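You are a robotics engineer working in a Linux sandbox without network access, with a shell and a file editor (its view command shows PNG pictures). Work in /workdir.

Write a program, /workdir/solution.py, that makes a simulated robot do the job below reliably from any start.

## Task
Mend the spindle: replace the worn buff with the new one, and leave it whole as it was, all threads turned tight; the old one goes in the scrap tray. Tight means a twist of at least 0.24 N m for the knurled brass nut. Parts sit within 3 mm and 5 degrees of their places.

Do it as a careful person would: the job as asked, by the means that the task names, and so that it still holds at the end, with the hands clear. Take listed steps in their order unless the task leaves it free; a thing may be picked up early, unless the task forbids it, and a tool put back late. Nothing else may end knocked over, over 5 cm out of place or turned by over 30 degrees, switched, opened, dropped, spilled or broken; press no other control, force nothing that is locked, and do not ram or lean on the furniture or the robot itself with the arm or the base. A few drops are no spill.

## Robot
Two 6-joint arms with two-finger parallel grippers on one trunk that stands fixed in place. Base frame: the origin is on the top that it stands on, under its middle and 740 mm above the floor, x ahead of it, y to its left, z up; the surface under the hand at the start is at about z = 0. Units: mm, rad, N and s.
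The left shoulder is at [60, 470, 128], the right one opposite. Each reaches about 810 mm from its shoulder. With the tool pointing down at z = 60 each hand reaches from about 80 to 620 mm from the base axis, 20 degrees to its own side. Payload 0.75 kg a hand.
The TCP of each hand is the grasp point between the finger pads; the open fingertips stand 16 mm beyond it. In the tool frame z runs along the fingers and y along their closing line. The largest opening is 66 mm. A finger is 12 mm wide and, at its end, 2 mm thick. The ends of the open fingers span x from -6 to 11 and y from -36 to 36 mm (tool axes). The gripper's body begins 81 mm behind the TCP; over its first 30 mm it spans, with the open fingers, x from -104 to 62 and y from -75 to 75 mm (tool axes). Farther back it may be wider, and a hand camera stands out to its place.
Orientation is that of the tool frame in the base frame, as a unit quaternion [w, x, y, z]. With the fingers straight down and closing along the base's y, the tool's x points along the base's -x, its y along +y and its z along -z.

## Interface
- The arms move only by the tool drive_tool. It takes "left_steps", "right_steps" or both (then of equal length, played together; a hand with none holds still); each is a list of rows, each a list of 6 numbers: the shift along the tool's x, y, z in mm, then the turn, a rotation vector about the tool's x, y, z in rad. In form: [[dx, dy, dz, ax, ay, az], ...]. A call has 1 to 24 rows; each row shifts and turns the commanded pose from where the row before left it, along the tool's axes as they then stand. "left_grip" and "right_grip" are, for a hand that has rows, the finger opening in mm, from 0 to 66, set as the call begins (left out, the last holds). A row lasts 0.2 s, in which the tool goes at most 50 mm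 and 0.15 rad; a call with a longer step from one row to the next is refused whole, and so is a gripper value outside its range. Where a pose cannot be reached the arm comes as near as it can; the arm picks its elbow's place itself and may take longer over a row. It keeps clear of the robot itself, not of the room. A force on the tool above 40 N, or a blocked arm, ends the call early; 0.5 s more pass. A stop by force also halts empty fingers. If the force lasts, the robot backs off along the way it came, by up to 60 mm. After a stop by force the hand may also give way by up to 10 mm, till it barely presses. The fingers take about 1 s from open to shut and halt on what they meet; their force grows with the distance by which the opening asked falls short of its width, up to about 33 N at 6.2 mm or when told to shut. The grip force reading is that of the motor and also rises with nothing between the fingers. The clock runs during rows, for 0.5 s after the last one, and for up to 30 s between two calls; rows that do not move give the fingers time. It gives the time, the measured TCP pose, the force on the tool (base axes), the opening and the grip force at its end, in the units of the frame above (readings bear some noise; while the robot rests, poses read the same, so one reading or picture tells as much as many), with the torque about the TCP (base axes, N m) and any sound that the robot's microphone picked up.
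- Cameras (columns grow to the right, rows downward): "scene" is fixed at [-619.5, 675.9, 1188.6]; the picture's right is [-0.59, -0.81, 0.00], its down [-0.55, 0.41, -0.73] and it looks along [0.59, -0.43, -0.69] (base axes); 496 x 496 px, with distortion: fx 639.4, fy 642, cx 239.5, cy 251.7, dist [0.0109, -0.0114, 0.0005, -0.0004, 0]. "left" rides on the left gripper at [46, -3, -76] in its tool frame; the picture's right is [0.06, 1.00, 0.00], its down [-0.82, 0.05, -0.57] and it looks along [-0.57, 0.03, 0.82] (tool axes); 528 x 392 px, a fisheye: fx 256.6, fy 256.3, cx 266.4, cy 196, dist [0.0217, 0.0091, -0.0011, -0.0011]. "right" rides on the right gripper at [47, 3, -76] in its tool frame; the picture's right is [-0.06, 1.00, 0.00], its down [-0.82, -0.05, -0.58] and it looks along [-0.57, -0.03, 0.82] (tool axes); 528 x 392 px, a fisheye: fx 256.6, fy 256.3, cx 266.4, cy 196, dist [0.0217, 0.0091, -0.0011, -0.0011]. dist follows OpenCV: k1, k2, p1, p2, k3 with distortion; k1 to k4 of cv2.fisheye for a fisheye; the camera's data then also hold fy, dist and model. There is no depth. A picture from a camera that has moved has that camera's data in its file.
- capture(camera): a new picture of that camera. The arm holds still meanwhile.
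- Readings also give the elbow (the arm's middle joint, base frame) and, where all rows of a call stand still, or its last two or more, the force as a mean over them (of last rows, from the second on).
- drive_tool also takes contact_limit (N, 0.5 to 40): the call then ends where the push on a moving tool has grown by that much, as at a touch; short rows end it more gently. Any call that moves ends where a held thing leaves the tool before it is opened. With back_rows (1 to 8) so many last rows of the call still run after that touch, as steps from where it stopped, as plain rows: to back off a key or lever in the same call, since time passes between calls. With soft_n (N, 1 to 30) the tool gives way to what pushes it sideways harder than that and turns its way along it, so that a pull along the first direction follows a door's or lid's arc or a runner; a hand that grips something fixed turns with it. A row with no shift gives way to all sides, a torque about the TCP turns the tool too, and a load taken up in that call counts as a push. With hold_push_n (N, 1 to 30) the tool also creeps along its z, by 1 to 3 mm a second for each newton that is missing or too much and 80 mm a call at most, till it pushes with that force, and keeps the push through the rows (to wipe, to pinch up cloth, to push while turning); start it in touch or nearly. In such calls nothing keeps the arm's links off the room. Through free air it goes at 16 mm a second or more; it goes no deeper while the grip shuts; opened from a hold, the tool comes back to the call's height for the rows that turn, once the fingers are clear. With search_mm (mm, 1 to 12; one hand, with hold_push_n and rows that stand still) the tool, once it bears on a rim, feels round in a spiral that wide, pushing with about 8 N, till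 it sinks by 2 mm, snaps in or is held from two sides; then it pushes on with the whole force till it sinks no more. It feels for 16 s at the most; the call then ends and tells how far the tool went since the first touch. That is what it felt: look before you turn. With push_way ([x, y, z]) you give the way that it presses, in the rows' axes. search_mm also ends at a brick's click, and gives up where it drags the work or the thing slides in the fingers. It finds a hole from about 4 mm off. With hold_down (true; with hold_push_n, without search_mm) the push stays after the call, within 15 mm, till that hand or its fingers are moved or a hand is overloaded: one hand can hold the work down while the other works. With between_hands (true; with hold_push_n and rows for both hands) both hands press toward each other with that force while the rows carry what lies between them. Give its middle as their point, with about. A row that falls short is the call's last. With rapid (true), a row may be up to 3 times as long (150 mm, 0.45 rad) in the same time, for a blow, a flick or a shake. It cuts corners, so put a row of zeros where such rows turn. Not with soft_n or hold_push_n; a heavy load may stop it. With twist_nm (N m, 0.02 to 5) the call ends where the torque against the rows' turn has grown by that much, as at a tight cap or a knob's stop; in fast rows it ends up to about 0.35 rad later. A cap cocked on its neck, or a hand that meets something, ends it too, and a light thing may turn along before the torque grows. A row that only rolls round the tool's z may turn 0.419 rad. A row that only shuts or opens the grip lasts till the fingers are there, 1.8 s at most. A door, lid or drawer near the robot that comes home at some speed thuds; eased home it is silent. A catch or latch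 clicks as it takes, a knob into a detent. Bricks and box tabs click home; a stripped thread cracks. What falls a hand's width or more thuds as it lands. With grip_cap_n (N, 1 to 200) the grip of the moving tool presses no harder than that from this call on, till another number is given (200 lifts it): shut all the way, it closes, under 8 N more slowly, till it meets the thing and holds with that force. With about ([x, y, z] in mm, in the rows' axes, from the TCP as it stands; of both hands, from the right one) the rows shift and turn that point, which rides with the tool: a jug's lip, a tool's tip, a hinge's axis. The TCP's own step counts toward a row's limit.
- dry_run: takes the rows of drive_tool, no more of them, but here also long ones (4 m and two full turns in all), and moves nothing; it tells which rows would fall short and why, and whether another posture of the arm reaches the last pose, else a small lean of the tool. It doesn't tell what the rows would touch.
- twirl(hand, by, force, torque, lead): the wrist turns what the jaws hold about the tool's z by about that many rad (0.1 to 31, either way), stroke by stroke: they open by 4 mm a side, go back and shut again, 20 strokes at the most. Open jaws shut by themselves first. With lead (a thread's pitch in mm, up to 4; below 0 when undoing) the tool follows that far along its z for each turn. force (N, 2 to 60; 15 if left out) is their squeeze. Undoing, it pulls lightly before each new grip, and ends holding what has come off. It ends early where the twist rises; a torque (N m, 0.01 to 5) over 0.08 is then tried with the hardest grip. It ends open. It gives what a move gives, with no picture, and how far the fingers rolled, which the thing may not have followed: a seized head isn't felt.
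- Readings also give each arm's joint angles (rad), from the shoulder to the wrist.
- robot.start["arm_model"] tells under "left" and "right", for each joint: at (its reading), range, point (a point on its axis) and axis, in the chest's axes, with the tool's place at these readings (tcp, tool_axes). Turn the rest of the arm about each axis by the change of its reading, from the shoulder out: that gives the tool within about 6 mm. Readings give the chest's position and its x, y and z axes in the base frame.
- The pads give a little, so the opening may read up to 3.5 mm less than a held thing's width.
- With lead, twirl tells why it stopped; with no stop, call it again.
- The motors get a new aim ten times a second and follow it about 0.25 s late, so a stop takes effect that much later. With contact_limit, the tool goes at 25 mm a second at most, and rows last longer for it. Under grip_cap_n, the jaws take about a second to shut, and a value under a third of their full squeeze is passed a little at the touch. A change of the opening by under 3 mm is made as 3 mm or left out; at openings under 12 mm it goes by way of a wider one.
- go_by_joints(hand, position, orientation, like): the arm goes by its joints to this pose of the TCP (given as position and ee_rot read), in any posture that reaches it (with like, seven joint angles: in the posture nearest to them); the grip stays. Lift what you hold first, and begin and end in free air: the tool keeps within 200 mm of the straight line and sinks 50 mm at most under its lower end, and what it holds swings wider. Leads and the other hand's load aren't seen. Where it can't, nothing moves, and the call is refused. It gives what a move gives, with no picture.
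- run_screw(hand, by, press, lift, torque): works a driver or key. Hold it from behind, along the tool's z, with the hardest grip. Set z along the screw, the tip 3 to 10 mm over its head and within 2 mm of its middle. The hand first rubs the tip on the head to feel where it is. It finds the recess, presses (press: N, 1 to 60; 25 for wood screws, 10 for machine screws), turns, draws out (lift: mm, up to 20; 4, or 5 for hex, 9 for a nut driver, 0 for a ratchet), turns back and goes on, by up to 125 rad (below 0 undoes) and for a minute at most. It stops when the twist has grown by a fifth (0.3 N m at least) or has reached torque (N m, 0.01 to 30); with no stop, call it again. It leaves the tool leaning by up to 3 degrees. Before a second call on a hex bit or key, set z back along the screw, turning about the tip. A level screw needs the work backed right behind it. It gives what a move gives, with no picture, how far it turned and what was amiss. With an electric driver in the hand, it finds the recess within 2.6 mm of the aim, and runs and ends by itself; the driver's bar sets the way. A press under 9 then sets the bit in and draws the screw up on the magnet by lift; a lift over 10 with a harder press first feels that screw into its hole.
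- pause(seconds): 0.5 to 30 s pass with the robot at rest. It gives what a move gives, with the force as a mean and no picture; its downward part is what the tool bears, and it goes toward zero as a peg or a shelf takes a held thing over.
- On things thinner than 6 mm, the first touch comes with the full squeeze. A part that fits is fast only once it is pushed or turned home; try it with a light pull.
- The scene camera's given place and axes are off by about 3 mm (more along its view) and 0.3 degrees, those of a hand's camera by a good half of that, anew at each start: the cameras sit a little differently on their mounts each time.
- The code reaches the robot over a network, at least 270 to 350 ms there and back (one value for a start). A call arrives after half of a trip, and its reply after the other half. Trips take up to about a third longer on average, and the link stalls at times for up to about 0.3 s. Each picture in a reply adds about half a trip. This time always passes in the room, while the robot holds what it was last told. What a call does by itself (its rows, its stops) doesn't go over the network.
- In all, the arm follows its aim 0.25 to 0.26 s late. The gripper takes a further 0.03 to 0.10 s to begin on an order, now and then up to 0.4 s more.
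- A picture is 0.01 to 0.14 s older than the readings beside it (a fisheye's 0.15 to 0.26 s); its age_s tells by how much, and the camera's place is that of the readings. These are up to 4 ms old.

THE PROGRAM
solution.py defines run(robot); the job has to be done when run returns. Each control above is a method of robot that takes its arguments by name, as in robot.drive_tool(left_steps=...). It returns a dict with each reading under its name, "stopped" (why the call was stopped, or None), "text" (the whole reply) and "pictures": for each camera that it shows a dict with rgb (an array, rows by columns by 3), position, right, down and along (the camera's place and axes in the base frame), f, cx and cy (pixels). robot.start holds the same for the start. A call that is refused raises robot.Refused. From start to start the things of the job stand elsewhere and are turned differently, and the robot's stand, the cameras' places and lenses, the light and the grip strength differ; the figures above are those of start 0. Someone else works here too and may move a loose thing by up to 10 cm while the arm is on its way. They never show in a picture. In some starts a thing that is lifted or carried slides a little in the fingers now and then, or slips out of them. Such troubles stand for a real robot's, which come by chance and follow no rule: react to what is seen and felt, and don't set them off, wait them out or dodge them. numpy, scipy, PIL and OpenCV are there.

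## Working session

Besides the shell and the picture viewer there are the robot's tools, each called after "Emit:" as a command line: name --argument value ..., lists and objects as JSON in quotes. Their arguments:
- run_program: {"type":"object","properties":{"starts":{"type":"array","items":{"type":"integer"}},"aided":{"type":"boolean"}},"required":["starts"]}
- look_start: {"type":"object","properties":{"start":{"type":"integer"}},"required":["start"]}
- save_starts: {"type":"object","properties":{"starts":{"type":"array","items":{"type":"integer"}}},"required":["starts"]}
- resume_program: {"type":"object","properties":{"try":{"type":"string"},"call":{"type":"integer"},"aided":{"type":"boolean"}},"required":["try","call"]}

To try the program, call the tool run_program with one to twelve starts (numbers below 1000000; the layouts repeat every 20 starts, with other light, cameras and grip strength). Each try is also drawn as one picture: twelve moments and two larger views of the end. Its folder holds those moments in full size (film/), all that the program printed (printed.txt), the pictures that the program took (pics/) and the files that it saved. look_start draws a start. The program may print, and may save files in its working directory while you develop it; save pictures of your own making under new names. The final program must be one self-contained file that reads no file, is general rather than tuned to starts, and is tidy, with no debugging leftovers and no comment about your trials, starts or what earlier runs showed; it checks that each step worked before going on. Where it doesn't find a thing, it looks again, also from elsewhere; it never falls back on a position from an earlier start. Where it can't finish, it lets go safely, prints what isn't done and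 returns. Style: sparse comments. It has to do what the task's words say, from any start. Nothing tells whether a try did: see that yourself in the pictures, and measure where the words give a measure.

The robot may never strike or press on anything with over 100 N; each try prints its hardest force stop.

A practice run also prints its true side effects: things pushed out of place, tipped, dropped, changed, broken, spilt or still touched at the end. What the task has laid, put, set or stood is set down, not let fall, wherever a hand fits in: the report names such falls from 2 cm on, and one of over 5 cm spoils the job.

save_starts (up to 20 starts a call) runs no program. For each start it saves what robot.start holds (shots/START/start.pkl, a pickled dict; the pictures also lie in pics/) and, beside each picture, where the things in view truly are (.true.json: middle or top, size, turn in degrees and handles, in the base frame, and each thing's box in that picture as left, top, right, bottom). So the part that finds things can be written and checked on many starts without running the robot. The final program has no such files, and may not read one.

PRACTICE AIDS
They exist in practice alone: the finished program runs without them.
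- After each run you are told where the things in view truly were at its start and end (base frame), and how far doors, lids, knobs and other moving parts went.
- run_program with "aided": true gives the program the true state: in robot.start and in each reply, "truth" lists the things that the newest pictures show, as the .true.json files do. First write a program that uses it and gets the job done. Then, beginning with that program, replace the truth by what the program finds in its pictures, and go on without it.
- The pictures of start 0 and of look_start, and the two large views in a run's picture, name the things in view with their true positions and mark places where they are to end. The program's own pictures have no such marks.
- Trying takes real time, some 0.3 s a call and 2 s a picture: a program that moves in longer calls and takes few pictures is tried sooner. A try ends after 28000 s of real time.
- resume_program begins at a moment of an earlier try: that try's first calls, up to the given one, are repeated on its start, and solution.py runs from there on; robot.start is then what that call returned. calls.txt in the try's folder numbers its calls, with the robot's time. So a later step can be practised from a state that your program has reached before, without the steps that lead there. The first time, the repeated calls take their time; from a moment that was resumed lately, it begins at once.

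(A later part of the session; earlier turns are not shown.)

```bash
cd /workdir; python3 -c "
import json
for s in range(20):
    d=json.load(open(f'shots/{s}/pics/000_scene.true.json'))
    print(s)
    for t in (d if isinstance(d,list) else d.get('things',d)):
        print('   ',t if not isinstance(t,dict) else {k:v for k,v in t.items() if k!='box'})
" | head -250
```

```text
0
    {'name': 'buff', 'centre': [104.0, 108.0, 16.0], 'size': [89.0, 89.0, 32.0], 'yaw': -61.0, 'tilt': 0, 'foot_top_z': [0.0, 32.0]}
    {'name': 'round horsehair brush', 'centre': [260.0, 0.0, 88.0], 'size': [90.0, 90.0, 32.0], 'yaw': -90.0, 'tilt': 0, 'foot_top_z': [72.0, 104.0]}
    {'name': 'felt burnisher', 'centre': [260.0, 0.0, 134.0], 'size': [76.0, 76.0, 28.0], 'yaw': -90.0, 'tilt': 0, 'foot_top_z': [120.0, 148.0]}
    {'name': 'clamping flange', 'centre': [260.0, 0.0, 155.0], 'size': [48.0, 48.0, 14.0], 'yaw': -90.0, 'tilt': 0, 'foot_top_z': [148.0, 162.0]}
    {'name': 'knurled brass nut', 'centre': [260.0, 0.0, 170.0], 'size': [36.0, 36.0, 16.0], 'yaw': -90.0, 'tilt': 0, 'foot_top_z': [162.0, 178.0]}
    {'name': 'worn buff', 'centre': [260.0, 0.0, 56.0], 'size': [89.0, 89.0, 32.0], 'yaw': -90.0, 'tilt': 0, 'foot_top_z': [40.0, 72.0]}
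    {'name': 'scrap tray', 'top': [270.0, -330.0, 4.0], 'size': [130.0, 150.0], 'yaw': -90.0}
    {'name': 'leaflet', 'centre': [445.0, 340.0, 133.0], 'size': [420.0, 193.0, 265.0], 'yaw': -86.0, 'tilt': 0, 'foot_top_z': [0.0, 265.0]}
    {'name': 'scrap tray', 'centre': [270.0, -330.0, 18.0], 'size': [150.0, 170.0, 35.0], 'yaw': -90.0, 'tilt': 0, 'foot_top_z': [0.0, 35.0]}
1
    {'name': 'buff', 'centre': [123.0, 247.0, 16.0], 'size': [89.0, 89.0, 32.0], 'yaw': -32.0, 'tilt': 0, 'foot_top_z': [0.0, 32.0]}
    {'name': 'round horsehair brush', 'centre': [260.0, 0.0, 88.0], 'size': [90.0, 90.0, 32.0], 'yaw': -90.0, 'tilt': 0, 'foot_top_z': [72.0, 104.0]}
    {'name': 'felt burnisher', 'centre': [260.0, 0.0, 134.0], 'size': [76.0, 76.0, 28.0], 'yaw': -90.0, 'tilt': 0, 'foot_top_z': [120.0, 148.0]}
    {'name': 'clamping flange', 'centre': [260.0, 0.0, 155.0], 'size': [48.0, 48.0, 14.0], 'yaw': -90.0, 'tilt': 0, 'foot_top_z': [148.0, 162.0]}
    {'name': 'knurled brass nut', 'centre': [260.0, 0.0, 170.0], 'size': [36.0, 36.0, 16.0], 'yaw': -90.0, 'tilt': 0, 'foot_top_z': [162.0, 178.0]}
    {'name': 'worn buff', 'centre': [260.0, 0.0, 56.0], 'size': [89.0, 89.0, 32.0], 'yaw': -90.0, 'tilt': 0, 'foot_top_z': [40.0, 72.0]}
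    {'name': 'scrap tray', 'top': [270.0, -330.0, 4.0], 'size': [130.0, 150.0], 'yaw': -90.0}
    {'name': 'scrap tray', 'centre': [270.0, -330.0, 18.0], 'size': [150.0, 170.0, 35.0], 'yaw': -90.0, 'tilt': 0, 'foot_top_z': [0.0, 35.0]}
    {'name': 'leaflet', 'centre': [518.0, 300.0, 133.0], 'size': [420.0, 193.0, 265.0], 'yaw': -106.0, 'tilt': 0, 'foot_top_z': [0.0, 265.0]}
2
    {'name': 'buff', 'centre': [248.0, 323.0, 16.0], 'size': [89.0, 89.0, 32.0], 'yaw': -81.0, 'tilt': 0, 'foot_top_z': [0.0, 32.0]}
    {'name': 'round horsehair brush', 'centre': [210.0, 50.0, 88.0], 'size': [90.0, 90.0, 32.0], 'yaw': -90.0, 'tilt': 0, 'foot_top_z': [72.0, 104.0]}
    {'name': 'felt burnisher', 'centre': [210.0, 50.0, 134.0], 'size': [76.0, 76.0, 28.0], 'yaw': -90.0, 'tilt': 0, 'foot_top_z': [120.0, 148.0]}
    {'name': 'clamping flange', 'centre': [210.0, 50.0, 155.0], 'size': [48.0, 48.0, 14.0], 'yaw': -90.0, 'tilt': 0, 'foot_top_z': [148.0, 162.0]}
    {'name': 'knurled brass nut', 'centre': [210.0, 50.0, 170.0], 'size': [36.0, 36.0, 16.0], 'yaw': -90.0, 'tilt': 0, 'foot_top_z': [162.0, 178.0]}
    {'name': 'worn buff', 'centre': [210.0, 50.0, 56.0], 'size': [89.0, 89.0, 32.0], 'yaw': -90.0, 'tilt': 0, 'foot_top_z': [40.0, 72.0]}
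    {'name': 'scrap tray', 'top': [220.0, -280.0, 4.0], 'size': [130.0, 150.0], 'yaw': -90.0}
    {'name': 'leaflet', 'centre': [503.0, 218.0, 133.0], 'size': [420.0, 193.0, 265.0], 'yaw': -105.0, 'tilt': 0, 'foot_top_z': [0.0, 265.0]}
    {'name': 'scrap tray', 'centre': [220.0, -280.0, 18.0], 'size': [150.0, 170.0, 35.0], 'yaw': -90.0, 'tilt': 0, 'foot_top_z': [0.0, 35.0]}
3
    {'name': 'buff', 'centre': [171.0, 326.0, 16.0], 'size': [89.0, 89.0, 32.0], 'yaw': -114.0, 'tilt': 0, 'foot_top_z': [0.0, 32.0]}
    {'name': 'round horsehair brush', 'centre': [260.0, 100.0, 88.0], 'size': [90.0, 90.0, 32.0], 'yaw': -90.0, 'tilt': 0, 'foot_top_z': [72.0, 104.0]}
    {'name': 'spindle spacer', 'centre': [260.0, 100.0, 112.0], 'size': [28.0, 28.0, 16.0], 'yaw': -90.0, 'tilt': 0, 'foot_top_z': [104.0, 120.0]}
    {'name': 'felt burnisher', 'centre': [260.0, 100.0, 134.0], 'size': [76.0, 76.0, 28.0], 'yaw': -90.0, 'tilt': 0, 'foot_top_z': [120.0, 148.0]}
    {'name': 'clamping flange', 'centre': [260.0, 100.0, 155.0], 'size': [48.0, 48.0, 14.0], 'yaw': -90.0, 'tilt': 0, 'foot_top_z': [148.0, 162.0]}
    {'name': 'knurled brass nut', 'centre': [260.0, 100.0, 170.0], 'size': [36.0, 36.0, 16.0], 'yaw': -90.0, 'tilt': 0, 'foot_top_z': [162.0, 178.0]}
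    {'name': 'worn buff', 'centre': [260.0, 100.0, 56.0], 'size': [89.0, 89.0, 32.0], 'yaw': -90.0, 'tilt': 0, 'foot_top_z': [40.0, 72.0]}
    {'name': 'scrap tray', 'top': [270.0, -230.0, 4.0], 'size': [130.0, 150.0], 'yaw': -90.0}
    {'name': 'leaflet', 'centre': [452.0, 461.0, 133.0], 'size': [420.0, 193.0, 265.0], 'yaw': -105.0, 'tilt': 0, 'foot_top_z': [0.0, 265.0]}
    {'name': 'scrap tray', 'centre': [270.0, -230.0, 18.0], 'size': [150.0, 170.0, 35.0], 'yaw': -90.0, 'tilt': 0, 'foot_top_z': [0.0, 35.0]}
4
    {'name': 'buff', 'centre': [175.0, 236.0, 16.0], 'size': [89.0, 89.0, 32.0], 'yaw': 46.0, 'tilt': 0, 'foot_top_z': [0.0, 32.0]}
    {'name': 'round horsehair brush', 'centre': [310.0, 100.0, 88.0], 'size': [90.0, 90.0, 32.0], 'yaw': -90.0, 'tilt': 0, 'foot_top_z': [72.0, 104.0]}
    {'name': 'felt burnisher', 'centre': [310.0, 100.0, 134.0], 'size': [76.0, 76.0, 28.0], 'yaw': -90.0, 'tilt': 0, 'foot_top_z': [120.0, 148.0]}
    {'name': 'clamping flange', 'centre': [310.0, 100.0, 155.0], 'size': [48.0, 48.0, 14.0], 'yaw': -90.0, 'tilt': 0, 'foot_top_z': [148.0, 162.0]}
    {'name': 'knurled brass nut', 'centre': [310.0, 100.0, 170.0], 'size': [36.0, 36.0, 16.0], 'yaw': -90.0, 'tilt': 0, 'foot_top_z': [162.0, 178.0]}
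    {'name': 'worn buff', 'centre': [310.0, 100.0, 56.0], 'size': [89.0, 89.0, 32.0], 'yaw': -90.0, 'tilt': 0, 'foot_top_z': [40.0, 72.0]}
    {'name': 'scrap tray', 'top': [320.0, -230.0, 4.0], 'size': [130.0, 150.0], 'yaw': -90.0}
    {'name': 'scrap tray', 'centre': [320.0, -230.0, 18.0], 'size': [150.0, 170.0, 35.0], 'yaw': -90.0, 'tilt': 0, 'foot_top_z': [0.0, 35.0]}
    {'name': 'leaflet', 'centre': [488.0, 500.0, 133.0], 'size': [420.0, 193.0, 265.0], 'yaw': -95.0, 'tilt': 0, 'foot_top_z': [0.0, 265.0]}
5
    {'name': 'buff', 'centre': [204.0, 346.0, 16.0], 'size': [89.0, 89.0, 32.0], 'yaw': -75.0, 'tilt': 0, 'foot_top_z': [0.0, 32.0]}
    {'name': 'round horsehair brush', 'centre': [210.0, 50.0, 88.0], 'size': [90.0, 90.0, 32.0], 'yaw': -90.0, 'tilt': 0, 'foot_top_z': [72.0, 104.0]}
    {'name': 'felt burnisher', 'centre': [210.0, 50.0, 134.0], 'size': [76.0, 76.0, 28.0], 'yaw': -90.0, 'tilt': 0, 'foot_top_z': [120.0, 148.0]}
    {'name': 'clamping flange', 'centre': [210.0, 50.0, 155.0], 'size': [48.0, 48.0, 14.0], 'yaw': -90.0, 'tilt': 0, 'foot_top_z': [148.0, 162.0]}
    {'name': 'knurled brass nut', 'centre': [210.0, 50.0, 170.0], 'size': [36.0, 36.0, 16.0], 'yaw': -90.0, 'tilt': 0, 'foot_top_z': [162.0, 178.0]}
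    {'name': 'worn buff', 'centre': [210.0, 50.0, 56.0], 'size': [89.0, 89.0, 32.0], 'yaw': -90.0, 'tilt': 0, 'foot_top_z': [40.0, 72.0]}
    {'name': 'scrap tray', 'top': [220.0, -280.0, 4.0], 'size': [130.0, 150.0], 'yaw': -90.0}
    {'name': 'scrap tray', 'centre': [220.0, -280.0, 18.0], 'size': [150.0, 170.0, 35.0], 'yaw': -90.0, 'tilt': 0, 'foot_top_z': [0.0, 35.0]}
    {'name': 'leaflet', 'centre': [431.0, 445.0, 133.0], 'size': [420.0, 193.0, 265.0], 'yaw': -79.0, 'tilt': 0, 'foot_top_z': [0.0, 265.0]}
6
    {'name': 'buff', 'centre': [154.0, 94.0, 16.0], 'size': [89.0, 89.0, 32.0], 'yaw': -57.0, 'tilt': 0, 'foot_top_z': [0.0, 32.0]}
    {'name': 'round horsehair brush', 'centre': [310.0, 50.0, 88.0], 'size': [90.0, 90.0, 32.0], 'yaw': -90.0, 'tilt': 0, 'foot_top_z': [72.0, 104.0]}
    {'name': 'felt burnisher', 'centre': [310.0, 50.0, 134.0], 'size': [76.0, 76.0, 28.0], 'yaw': -90.0, 'tilt': 0, 'foot_top_z': [120.0, 148.0]}
    {'name': 'clamping flange', 'centre': [310.0, 50.0, 155.0], 'size': [48.0, 48.0, 14.0], 'yaw': -90.0, 'tilt': 0, 'foot_top_z': [148.0, 162.0]}
    {'name': 'knurled brass nut', 'centre': [310.0, 50.0, 170.0], 'size': [36.0, 36.0, 16.0], 'yaw': -90.0, 'tilt': 0, 'foot_top_z': [162.0, 178.0]}
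    {'name': 'worn buff', 'centre': [310.0, 50.0, 56.0], 'size': [89.0, 89.0, 32.0], 'yaw': -90.0, 'tilt': 0, 'foot_top_z': [40.0, 72.0]}
    {'name': 'scrap tray', 'top': [320.0, -280.0, 4.0], 'size': [130.0, 150.0], 'yaw': -90.0}
    {'name': 'scrap tray', 'centre': [320.0, -280.0, 18.0], 'size': [150.0, 170.0, 35.0], 'yaw': -90.0, 'tilt': 0, 'foot_top_z': [0.0, 35.0]}
    {'name': 'leaflet', 'centre': [489.0, 301.0, 133.0], 'size': [420.0, 193.0, 265.0], 'yaw': -92.0, 'tilt': 0, 'foot_top_z': [0.0, 265.0]}
7
    {'name': 'buff', 'centre': [335.0, 142.0, 16.0], 'size': [89.0, 89.0, 32.0], 'yaw': -19.0, 'tilt': 0, 'foot_top_z': [0.0, 32.0]}
    {'name': 'round horsehair brush', 'centre': [310.0, 0.0, 88.0], 'size': [90.0, 90.0, 32.0], 'yaw': -90.0, 'tilt': 0, 'foot_top_z': [72.0, 104.0]}
    {'name': 'felt burnisher', 'centre': [310.0, 0.0, 134.0], 'size': [76.0, 76.0, 28.0], 'yaw': -90.0, 'tilt': 0, 'foot_top_z': [120.0, 148.0]}
    {'name': 'clamping flange', 'centre': [310.0, 0.0, 155.0], 'size': [48.0, 48.0, 14.0], 'yaw': -90.0, 'tilt': 0, 'foot_top_z': [148.0, 162.0]}
    {'name': 'knurled brass nut', 'centre': [310.0, 0.0, 170.0], 'size': [36.0, 36.0, 16.0], 'yaw': -90.0, 'tilt': 0, 'foot_top_z': [162.0, 178.0]}
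    {'name': 'worn buff', 'centre': [310.0, 0.0, 56.0], 'size': [89.0, 89.0, 32.0], 'yaw': -90.0, 'tilt': 0, 'foot_top_z': [40.0, 72.0]}
    {'name': 'scrap tray', 'top': [320.0, -330.0, 4.0], 'size': [130.0, 150.0], 'yaw': -90.0}
    {'name': 'scrap tray', 'centre': [320.0, -330.0, 18.0], 'size': [150.0, 170.0, 35.0], 'yaw': -90.0, 'tilt': 0, 'foot_top_z': [0.0, 35.0]}
    {'name': 'leaflet', 'centre': [555.0, 266.0, 133.0], 'size': [420.0, 193.0, 265.0], 'yaw': -78.0, 'tilt': 0, 'foot_top_z': [0.0, 265.0]}
8
    {'name': 'buff', 'centre': [202.0, 342.0, 16.0], 'size': [89.0, 89.0, 32.0], 'yaw': -151.0, 'tilt': 0, 'foot_top_z': [0.0, 32.0]}
    {'name': 'round horsehair brush', 'centre': [160.0, 150.0, 88.0], 'size': [90.0, 90.0, 32.0], 'yaw': -90.0, 'tilt': 0, 'foot_top_z': [72.0, 104.0]}
    {'name': 'felt burnisher', 'centre': [160.0, 150.0, 134.0], 'size': [76.0, 76.0, 28.0], 'yaw': -90.0, 'tilt': 0, 'foot_top_z': [120.0, 148.0]}
    {'name': 'clamping flange', 'centre': [160.0, 150.0, 155.0], 'size': [48.0, 48.0, 14.0], 'yaw': -90.0, 'tilt': 0, 'foot_top_z': [148.0, 162.0]}
    {'name': 'knurled brass nut', 'centre': [160.0, 150.0, 170.0], 'size': [36.0, 36.0, 16.0], 'yaw': -90.0, 'tilt': 0, 'foot_top_z': [162.0, 178.0]}
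    {'name': 'worn buff', 'centre': [160.0, 150.0, 56.0], 'size': [89.0, 89.0, 32.0], 'yaw': -90.0, 'tilt': 0, 'foot_top_z': [40.0, 72.0]}
    {'name': 'scrap tray', 'top': [170.0, -180.0, 4.0], 'size': [130.0, 150.0], 'yaw': -90.0}
    {'name': 'leaflet', 'centre': [439.0, 477.0, 133.0], 'size': [420.0, 193.0, 265.0], 'yaw': -79.0, 'tilt': 0, 'foot_top_z': [0.0, 265.0]}
    {'name': 'scrap tray', 'centre': [170.0, -180.0, 18.0], 'size': [150.0, 170.0, 35.0], 'yaw': -90.0, 'tilt': 0, 'foot_top_z': [0.0, 35.0]}
9
    {'name': 'buff', 'centre': [150.0, 192.0, 16.0], 'size': [89.0, 89.0, 32.0], 'yaw': -58.0, 'tilt': 0, 'foot_top_z': [0.0, 32.0]}
    {'name': 'round horsehair brush', 'centre': [160.0, 50.0, 88.0], 'size': [90.0, 90.0, 32.0], 'yaw': -90.0, 'tilt': 0, 'foot_top_z': [72.0, 104.0]}
    {'name': 'felt burnisher', 'centre': [160.0, 50.0, 134.0], 'size': [76.0, 76.0, 28.0], 'yaw': -90.0, 'tilt': 0, 'foot_top_z': [120.0, 148.0]}
    {'name': 'clamping flange', 'centre': [160.0, 50.0, 155.0], 'size': [48.0, 48.0, 14.0], 'yaw': -90.0, 'tilt': 0, 'foot_top_z': [148.0, 162.0]}
    {'name': 'knurled brass nut', 'centre': [160.0, 50.0, 170.0], 'size': [36.0, 36.0, 16.0], 'yaw': -90.0, 'tilt': 0, 'foot_top_z': [162.0, 178.0]}
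    {'name': 'worn buff', 'centre': [160.0, 50.0, 56.0], 'size': [89.0, 89.0, 32.0], 'yaw': -90.0, 'tilt': 0, 'foot_top_z': [40.0, 72.0]}
    {'name': 'scrap tray', 'top': [170.0, -280.0, 4.0], 'size': [130.0, 150.0], 'yaw': -90.0}
    {'name': 'leaflet', 'centre': [443.0, 231.0, 133.0], 'size': [420.0, 193.0, 265.0], 'yaw': -98.0, 'tilt': 0, 'foot_top_z': [0.0, 265.0]}
    {'name': 'scrap tray', 'centre': [170.0, -280.0, 18.0], 'size': [150.0, 170.0, 35.0], 'yaw': -90.0, 'tilt': 0, 'foot_top_z': [0.0, 35.0]}
10
    {'name': 'buff', 'centre': [313.0, 266.0, 16.0], 'size': [89.0, 89.0, 32.0], 'yaw': 67.0, 'tilt': 0, 'foot_top_z': [0.0, 32.0]}
    {'name': 'round horsehair brush', 'centre': [310.0, 0.0, 88.0], 'size': [90.0, 90.0, 32.0], 'yaw': -90.0, 'tilt': 0, 'foot_top_z': [72.0, 104.0]}
    {'name': 'felt burnisher', 'centre': [310.0, 0.0, 134.0], 'size': [76.0, 76.0, 28.0], 'yaw': -90.0, 'tilt': 0, 'foot_top_z': [120.0, 148.0]}
    {'name': 'clamping flange', 'centre': [310.0, 0.0, 155.0], 'size': [48.0, 48.0, 14.0], 'yaw': -90.0, 'tilt': 0, 'foot_top_z': [148.0, 162.0]}
    {'name': 'knurled brass nut', 'centre': [310.0, 0.0, 170.0], 'size': [36.0, 36.0, 16.0], 'yaw': -90.0, 'tilt': 0, 'foot_top_z': [162.0, 178.0]}
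    {'name': 'worn buff', 'centre': [310.0, 0.0, 56.0], 'size': [89.0, 89.0, 32.0], 'yaw': -90.0, 'tilt': 0, 'foot_top_z': [40.0, 72.0]}
    {'name': 'scrap tray', 'top': [320.0, -330.0, 4.0], 'size': [130.0, 150.0], 'yaw': -90.0}
    {'name': 'scrap tray', 'centre': [320.0, -330.0, 18.0], 'size': [150.0, 170.0, 35.0], 'yaw': -90.0, 'tilt': 0, 'foot_top_z': [0.0, 35.0]}
    {'name': 'leaflet', 'centre': [571.0, 333.0, 133.0], 'size': [420.0, 193.0, 265.0], 'yaw': -105.0, 'tilt': 0, 'foot_top_z': [0.0, 265.0]}
11
    {'name': 'buff', 'centre': [157.0, 118.0, 16.0], 'size': [89.0, 89.0, 32.0], 'yaw': 70.0, 'tilt': 0, 'foot_top_z': [0.0, 32.0]}
    {'name': 'round horsehair brush', 'centre': [310.0, 50.0, 88.0], 'size': [90.0, 90.0, 32.0], 'yaw': -90.0, 'tilt': 0, 'foot_top_z': [72.0, 104.0]}
    {'name': 'felt burnisher', 'centre': [310.0, 50.0, 134.0], 'size': [76.0, 76.0, 28.0], 'yaw': -90.0, 'tilt': 0, 'foot_top_z': [120.0, 148.0]}
    {'name': 'clamping flange', 'centre': [310.0, 50.0, 155.0], 'size': [48.0, 48.0, 14.0], 'yaw': -90.0, 'tilt': 0, 'foot_top_z': [148.0, 162.0]}
    {'name': 'knurled brass nut', 'centre': [310.0, 50.0, 170.0], 'size': [36.0, 36.0, 16.0], 'yaw': -90.0, 'tilt': 0, 'foot_top_z': [162.0, 178.0]}
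    {'name': 'worn buff', 'centre': [310.0, 50.0, 56.0], 'size': [89.0, 89.0, 32.0], 'yaw': -90.0, 'tilt': 0, 'foot_top_z': [40.0, 72.0]}
    {'name': 'scrap tray', 'top': [320.0, -280.0, 4.0], 'size': [130.0, 150.0], 'yaw': -90.0}
    {'name': 'scrap tray', 'centre': [320.0, -280.0, 18.0], 'size': [150.0, 170.0, 35.0], 'yaw': -90.0, 'tilt': 0, 'foot_top_z': [0.0, 35.0]}
    {'name': 'leaflet', 'centre': [562.0, 315.0, 133.0], 'size': [420.0, 193.0, 265.0], 'yaw': -98.0, 'tilt': 0, 'foot_top_z': [0.0, 265.0]}
12
    {'name': 'buff', 'centre': [148.0, 265.0, 16.0], 'size': [89.0, 89.0, 32.0], 'yaw': -91.0, 'tilt': 0, 'foot_top_z': [0.0, 32.0]}
    {'name': 'round horsehair brush', 'centre': [210.0, 50.0, 88.0], 'size': [90.0, 90.0, 32.0], 'yaw': -90.0, 'tilt': 0, 'foot_top_z': [72.0, 104.0]}
    {'name': 'felt burnisher', 'centre': [210.0, 50.0, 134.0], 'size': [76.0, 76.0, 28.0], 'yaw': -90.0, 'tilt': 0, 'foot_top_z': [120.0, 148.0]}
    {'name': 'clamping flange', 'centre': [210.0, 50.0, 155.0], 'size': [48.0, 48.0, 14.0], 'yaw': -90.0, 'tilt': 0, 'foot_top_z': [148.0, 162.0]}
    {'name': 'knurled brass nut', 'centre': [210.0, 50.0, 170.0], 'size': [36.0, 36.0, 16.0], 'yaw': -90.0, 'tilt': 0, 'foot_top_z': [162.0, 178.0]}
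    {'name': 'worn buff', 'centre': [210.0, 50.0, 56.0], 'size': [89.0, 89.0, 32.0], 'yaw': -90.0, 'tilt': 0, 'foot_top_z': [40.0, 72.0]}
    {'name': 'scrap tray', 'top': [220.0, -280.0, 4.0], 'size': [130.0, 150.0], 'yaw': -90.0}
    {'name': 'scrap tray', 'centre': [220.0, -280.0, 18.0], 'size': [150.0, 170.0, 35.0], 'yaw': -90.0, 'tilt': 0, 'foot_top_z': [0.0, 35.0]}
    {'name': 'leaflet', 'centre': [536.0, 228.0, 133.0], 'size': [420.0, 193.0, 265.0], 'yaw': -89.0, 'tilt': 0, 'foot_top_z': [0.0, 265.0]}
13
    {'name': 'buff', 'centre': [183.0, 257.0, 16.0], 'size': [89.0, 89.0, 32.0], 'yaw': 169.0, 'tilt': 0, 'foot_top_z': [0.0, 32.0]}
    {'name': 'round horsehair brush', 'centre': [260.0, 100.0, 88.0], 'size': [90.0, 90.0, 32.0], 'yaw': -90.0, 'tilt': 0, 'foot_top_z': [72.0, 104.0]}
    {'name': 'spindle spacer', 'centre': [260.0, 100.0, 112.0], 'size': [28.0, 28.0, 16.0], 'yaw': -90.0, 'tilt': 0, 'foot_top_z': [104.0, 120.0]}
    {'name': 'felt burnisher', 'centre': [260.0, 100.0, 134.0], 'size': [76.0, 76.0, 28.0], 'yaw': -90.0, 'tilt': 0, 'foot_top_z': [120.0, 148.0]}
    {'name': 'clamping flange', 'centre': [260.0, 100.0, 155.0], 'size': [48.0, 48.0, 14.0], 'yaw': -90.0, 'tilt': 0, 'foot_top_z': [148.0, 162.0]}
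    {'name': 'knurled brass nut', 'centre': [260.0, 100.0, 170.0], 'size': [36.0, 36.0, 16.0], 'yaw': -90.0, 'tilt': 0, 'foot_top_z': [162.0, 178.0]}
    {'name': 'worn buff', 'centre': [260.0, 100.0, 56.0], 'size': [89.0, 89.0, 32.0], 'yaw': -90.0, 'tilt': 0, 'foot_top_z': [40.0, 72.0]}
    {'name': 'scrap tray', 'top': [270.0, -230.0, 4.0], 'size': [130.0, 150.0], 'yaw': -90.0}
    {'name': 'scrap tray', 'centre': [270.0, -230.0, 18.0], 'size': [150.0, 170.0, 35.0], 'yaw': -90.0, 'tilt': 0, 'foot_top_z': [0.0, 35.0]}
    {'name': 'leaflet', 'centre': [446.0, 482.0, 133.0], 'size': [420.0, 193.0, 265.0], 'yaw': -104.0, 'tilt': 0, 'foot_top_z': [0.0, 265.0]}
14
    {'name': 'buff', 'centre': [156.0, 197.0, 16.0], 'size': [89.0, 89.0, 32.0], 'yaw': 118.0, 'tilt': 0, 'foot_top_z': [0.0, 32.0]}
    {'name': 'round horsehair brush', 'centre': [210.0, 50.0, 88.0], 'size': [90.0, 90.0, 32.0], 'yaw': -90.0, 'tilt': 0, 'foot_top_z': [72.0, 104.0]}
    {'name': 'felt burnisher', 'centre': [210.0, 50.0, 134.0], 'size': [76.0, 76.0, 28.0], 'yaw': -90.0, 'tilt': 0, 'foot_top_z': [120.0, 148.0]}
    {'name': 'clamping flange', 'centre': [210.0, 50.0, 155.0], 'size': [48.0, 48.0, 14.0], 'yaw': -90.0, 'tilt': 0, 'foot_top_z': [148.0, 162.0]}
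    {'name': 'knurled brass nut', 'centre': [210.0, 50.0, 170.0], 'size': [36.0, 36.0, 16.0], 'yaw': -90.0, 'tilt': 0, 'foot_top_z': [162.0, 178.0]}
    {'name': 'worn buff', 'centre': [210.0, 50.0, 56.0], 'size': [89.0, 89.0, 32.0], 'yaw': -90.0, 'tilt': 0, 'foot_top_z': [40.0, 72.0]}
    {'name': 'scrap tray', 'top': [220.0, -280.0, 4.0], 'size': [130.0, 150.0], 'yaw': -90.0}
    {'name': 'leaflet', 'centre': [521.0, 317.0, 133.0], 'size': [420.0, 193.0, 265.0], 'yaw': -91.0, 'tilt': 0, 'foot_top_z': [0.0, 265.0]}
    {'name': 'scrap tray', 'centre': [220.0, -280.0, 18.0], 'size': [150.0, 170.0, 35.0], 'yaw': -90.0, 'tilt': 0, 'foot_top_z': [0.0, 35.0]}
15
    {'name': 'buff', 'centre': [212.0, 266.0, 16.0], 'size': [89.0, 89.0, 32.0], 'yaw': -111.0, 'tilt': 0, 'foot_top_z': [0.0, 32.0]}
    {'name': 'round horsehair brush', 'centre': [160.0, 100.0, 88.0], 'size': [90.0, 90.0, 32.0], 'yaw': -90.0, 'tilt': 0, 'foot_top_z': [72.0, 104.0]}
    {'name': 'felt burnisher', 'centre': [160.0, 100.0, 134.0], 'size': [76.0, 76.0, 28.0], 'yaw': -90.0, 'tilt': 0, 'foot_top_z': [120.0, 148.0]}
    {'name': 'clamping flange', 'centre': [160.0, 100.0, 155.0], 'size': [48.0, 48.0, 14.0], 'yaw': -90.0, 'tilt': 0, 'foot_top_z': [148.0, 162.0]}
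    {'name': 'knurled brass nut', 'centre': [160.0, 100.0, 170.0], 'size': [36.0, 36.0, 16.0], 'yaw': -90.0, 'tilt': 0, 'foot_top_z': [162.0, 178.0]}
    {'name': 'worn buff', 'centre': [160.0, 100.0, 56.0], 'size': [89.0, 89.0, 32.0], 'yaw': -90.0, 'tilt': 0, 'foot_top_z': [40.0, 72.0]}
    {'name': 'scrap tray', 'top': [170.0, -230.0, 4.0], 'size': [130.0, 150.0], 'yaw': -90.0}
    {'name': 'leaflet', 'centre': [430.0, 409.0, 133.0], 'size': [420.0, 193.0, 265.0], 'yaw': -100.0, 'tilt': 0, 'foot_top_z': [0.0, 265.0]}
    {'name': 'scrap tray', 'centre': [170.0, -230.0, 18.0], 'size': [150.0, 170.0, 35.0], 'yaw': -90.0, 'tilt': 0, 'foot_top_z': [0.0, 35.0]}
16
    {'name': 'buff', 'centre': [193.0, 228.0, 16.0], 'size': [89.0, 89.0, 32.0], 'yaw': -44.0, 'tilt': 0, 'foot_top_z': [0.0, 32.0]}
    {'name': 'round horsehair brush', 'centre': [260.0, 50.0, 88.0], 'size': [90.0, 90.0, 32.0], 'yaw': -90.0, 'tilt': 0, 'foot_top_z': [72.0, 104.0]}
    {'name': 'felt burnisher', 'centre': [260.0, 50.0, 134.0], 'size': [76.0, 76.0, 28.0], 'yaw': -90.0, 'tilt': 0, 'foot_top_z': [120.0, 148.0]}
    {'name': 'clamping flange', 'centre': [260.0, 50.0, 155.0], 'size': [48.0, 48.0, 14.0], 'yaw': -90.0, 'tilt': 0, 'foot_top_z': [148.0, 162.0]}
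    {'name': 'knurled brass nut', 'centre': [260.0, 50.0, 170.0], 'size': [36.0, 36.0, 16.0], 'yaw': -90.0, 'tilt': 0, 'foot_top_z': [162.0, 178.0]}
    {'name': 'worn buff', 'centre': [260.0, 50.0, 56.0], 'size': [89.0, 89.0, 32.0], 'yaw': -90.0, 'tilt': 0, 'foot_top_z': [40.0, 72.0]}
    {'name': 'scrap tray', 'top': [270.0, -280.0, 4.0], 'size': [130.0, 150.0], 'yaw': -90.0}
    {'name': 'scrap tray', 'centre': [270.0, -280.0, 18.0], 'size': [150.0, 170.0, 35.0], 'yaw': -90.0, 'tilt': 0, 'foot_top_z': [0.0, 35.0]}
    {'name': 'leaflet', 'centre': [531.0, 347.0, 133.0], 'size': [420.0, 193.0, 265.0], 'yaw': -71.0, 'tilt': 0, 'foot_top_z': [0.0, 265.0]}
17
    {'name': 'buff', 'centre': [175.0, 252.0, 16.0], 'size': [89.0, 89.0, 32.0], 'yaw': 124.0, 'tilt': 0, 'foot_top_z': [0.0, 32.0]}
    {'name': 'round horsehair brush', 'centre': [310.0, -50.0, 88.0], 'size': [90.0, 90.0, 32.0], 'yaw': -90.0, 'tilt': 0, 'foot_top_z': [72.0, 104.0]}
    {'name': 'felt burnisher', 'centre': [310.0, -50.0, 134.0], 'size': [76.0, 76.0, 28.0], 'yaw': -90.0, 'tilt': 0, 'foot_top_z': [120.0, 148.0]}
    {'name': 'clamping flange', 'centre': [310.0, -50.0, 155.0], 'size': [48.0, 48.0, 14.0], 'yaw': -90.0, 'tilt': 0, 'foot_top_z': [148.0, 162.0]}
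    {'name': 'knurled brass nut', 'centre': [310.0, -50.0, 170.0], 'size': [36.0, 36.0, 16.0], 'yaw': -90.0, 'tilt': 0, 'foot_top_z': [162.0, 178.0]}
    {'name': 'worn buff', 'centre': [310.0, -50.0, 56.0], 'size': [89.0, 89.0, 32.0], 'yaw': -90.0, 'tilt': 0, 'foot_top_z': [40.0, 72.0]}
    {'name': 'scrap tray', 'top': [320.0, -380.0, 4.0], 'size': [130.0, 150.0], 'yaw': -90.0}
    {'name': 'scrap tray', 'centre': [320.0, -380.0, 18.0], 'size': [150.0, 170.0, 35.0], 'yaw': -90.0, 'tilt': 0, 'foot_top_z': [0.0, 35.0]}
18
    {'name': 'buff', 'centre': [200.0, 265.0, 16.0], 'size': [89.0, 89.0, 32.0], 'yaw': 78.0, 'tilt': 0, 'foot_top_z': [0.0, 32.0]}
    {'name': 'round horsehair brush', 'centre': [260.0, 150.0, 88.0], 'size': [90.0, 90.0, 32.0], 'yaw': -90.0, 'tilt': 0, 'foot_top_z': [72.0, 104.0]}
    {'name': 'felt burnisher', 'centre': [260.0, 150.0, 134.0], 'size': [76.0, 76.0, 28.0], 'yaw': -90.0, 'tilt': 0, 'foot_top_z': [120.0, 148.0]}
    {'name': 'clamping flange', 'centre': [260.0, 150.0, 155.0], 'size': [48.0, 48.0, 14.0], 'yaw': -90.0, 'tilt': 0, 'foot_top_z': [148.0, 162.0]}
    {'name': 'knurled brass nut', 'centre': [260.0, 150.0, 170.0], 'size': [36.0, 36.0, 16.0], 'yaw': -90.0, 'tilt': 0, 'foot_top_z': [162.0, 178.0]}
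    {'name': 'worn buff', 'centre': [260.0, 150.0, 56.0], 'size': [89.0, 89.0, 32.0], 'yaw': -90.0, 'tilt': 0, 'foot_top_z': [40.0, 72.0]}
    {'name': 'scrap tray', 'top': [270.0, -180.0, 4.0], 'size': [130.0, 150.0], 'yaw': -90.0}
    {'name': 'leaflet', 'centre': [547.0, 368.0, 133.0], 'size': [420.0, 193.0, 265.0], 'yaw': -84.0, 'tilt': 0, 'foot_top_z': [0.0, 265.0]}
    {'name': 'scrap tray', 'centre': [270.0, -180.0, 18.0], 'size': [150.0, 170.0, 35.0], 'yaw': -90.0, 'tilt': 0, 'foot_top_z': [0.0, 35.0]}
19
    {'name': 'buff', 'centre': [40.0, 242.0, 16.0], 'size': [89.0, 89.0, 32.0], 'yaw': -115.0, 'tilt': 0, 'foot_top_z': [0.0, 32.0]}
    {'name': 'round horsehair brush', 'centre': [310.0, 150.0, 88.0], 'size': [90.0, 90.0, 32.0], 'yaw': -90.0, 'tilt': 0, 'foot_top_z': [72.0, 104.0]}
    {'name': 'felt burnisher', 'centre': [310.0, 150.0, 134.0], 'size': [76.0, 76.0, 28.0], 'yaw': -90.0, 'tilt': 0, 'foot_top_z': [120.0, 148.0]}
    {'name': 'clamping flange', 'centre': [310.0, 150.0, 155.0], 'size': [48.0, 48.0, 14.0], 'yaw': -90.0, 'tilt': 0, 'foot_top_z': [148.0, 162.0]}
    {'name': 'knurled brass nut', 'centre': [310.0, 150.0, 170.0], 'size': [36.0, 36.0, 16.0], 'yaw': -90.0, 'tilt': 0, 'foot_top_z': [162.0, 178.0]}
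    {'name': 'worn buff', 'centre': [310.0, 150.0, 56.0], 'size': [89.0, 89.0, 32.0], 'yaw': -90.0, 'tilt': 0, 'foot_top_z': [40.0, 72.0]}
    {'name': 'scrap tray', 'top': [320.0, -180.0, 4.0], 'size': [130.0, 150.0], 'yaw': -90.0}
    {'name': 'leaflet', 'centre': [499.0, 556.0, 133.0], 'size': [420.0, 193.0, 265.0], 'yaw': -81.0, 'tilt': 0, 'foot_top_z': [0.0, 265.0]}
    {'name': 'scrap tray', 'centre': [320.0, -180.0, 18.0], 'size': [150.0, 170.0, 35.0], 'yaw': -90.0, 'tilt': 0, 'foot_top_z': [0.0, 35.0]}
```

```bash
cd /workdir; mkdir -p dev view; cat > dev/mont.py <<'E'
import cv2, numpy as np, sys
def montage(ims, cols, labels=None):
    h=max(i.shape[0] for i in ims); w=max(i.shape[1] for i in ims)
    rows=(len(ims)+cols-1)//cols
    M=np.zeros((rows*h,cols*w,3),np.uint8)
    for k,i in enumerate(ims):
        r,c=divmod(k,cols); M[r*h:r*h+i.shape[0],c*w:c*w+i.shape[1]]=i
        if labels: cv2.putText(M,str(labels[k]),(c*w+4,r*h+16),0,0.55,(0,255,255),2)
    return M
E
python3 -c "
import sys; sys.path.insert(0,'dev')
from mont import *
for j in range(2):
  ims=[cv2.imread(f'shots/{s}/pics/000_scene.png') for s in range(j*10,j*10+10)]
  cv2.imwrite(f'view/scenes{j}.png',montage(ims,4,list(range(j*10,j*10+10))))
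im=cv2.imread('shots/0/pics/000_scene.png')
cv2.imwrite('view/z0.png',cv2.resize(im[200:400,190:390],None,fx=5,fy=5,interpolation=cv2.INTER_CUBIC))
"
```

```text
(no output)
```

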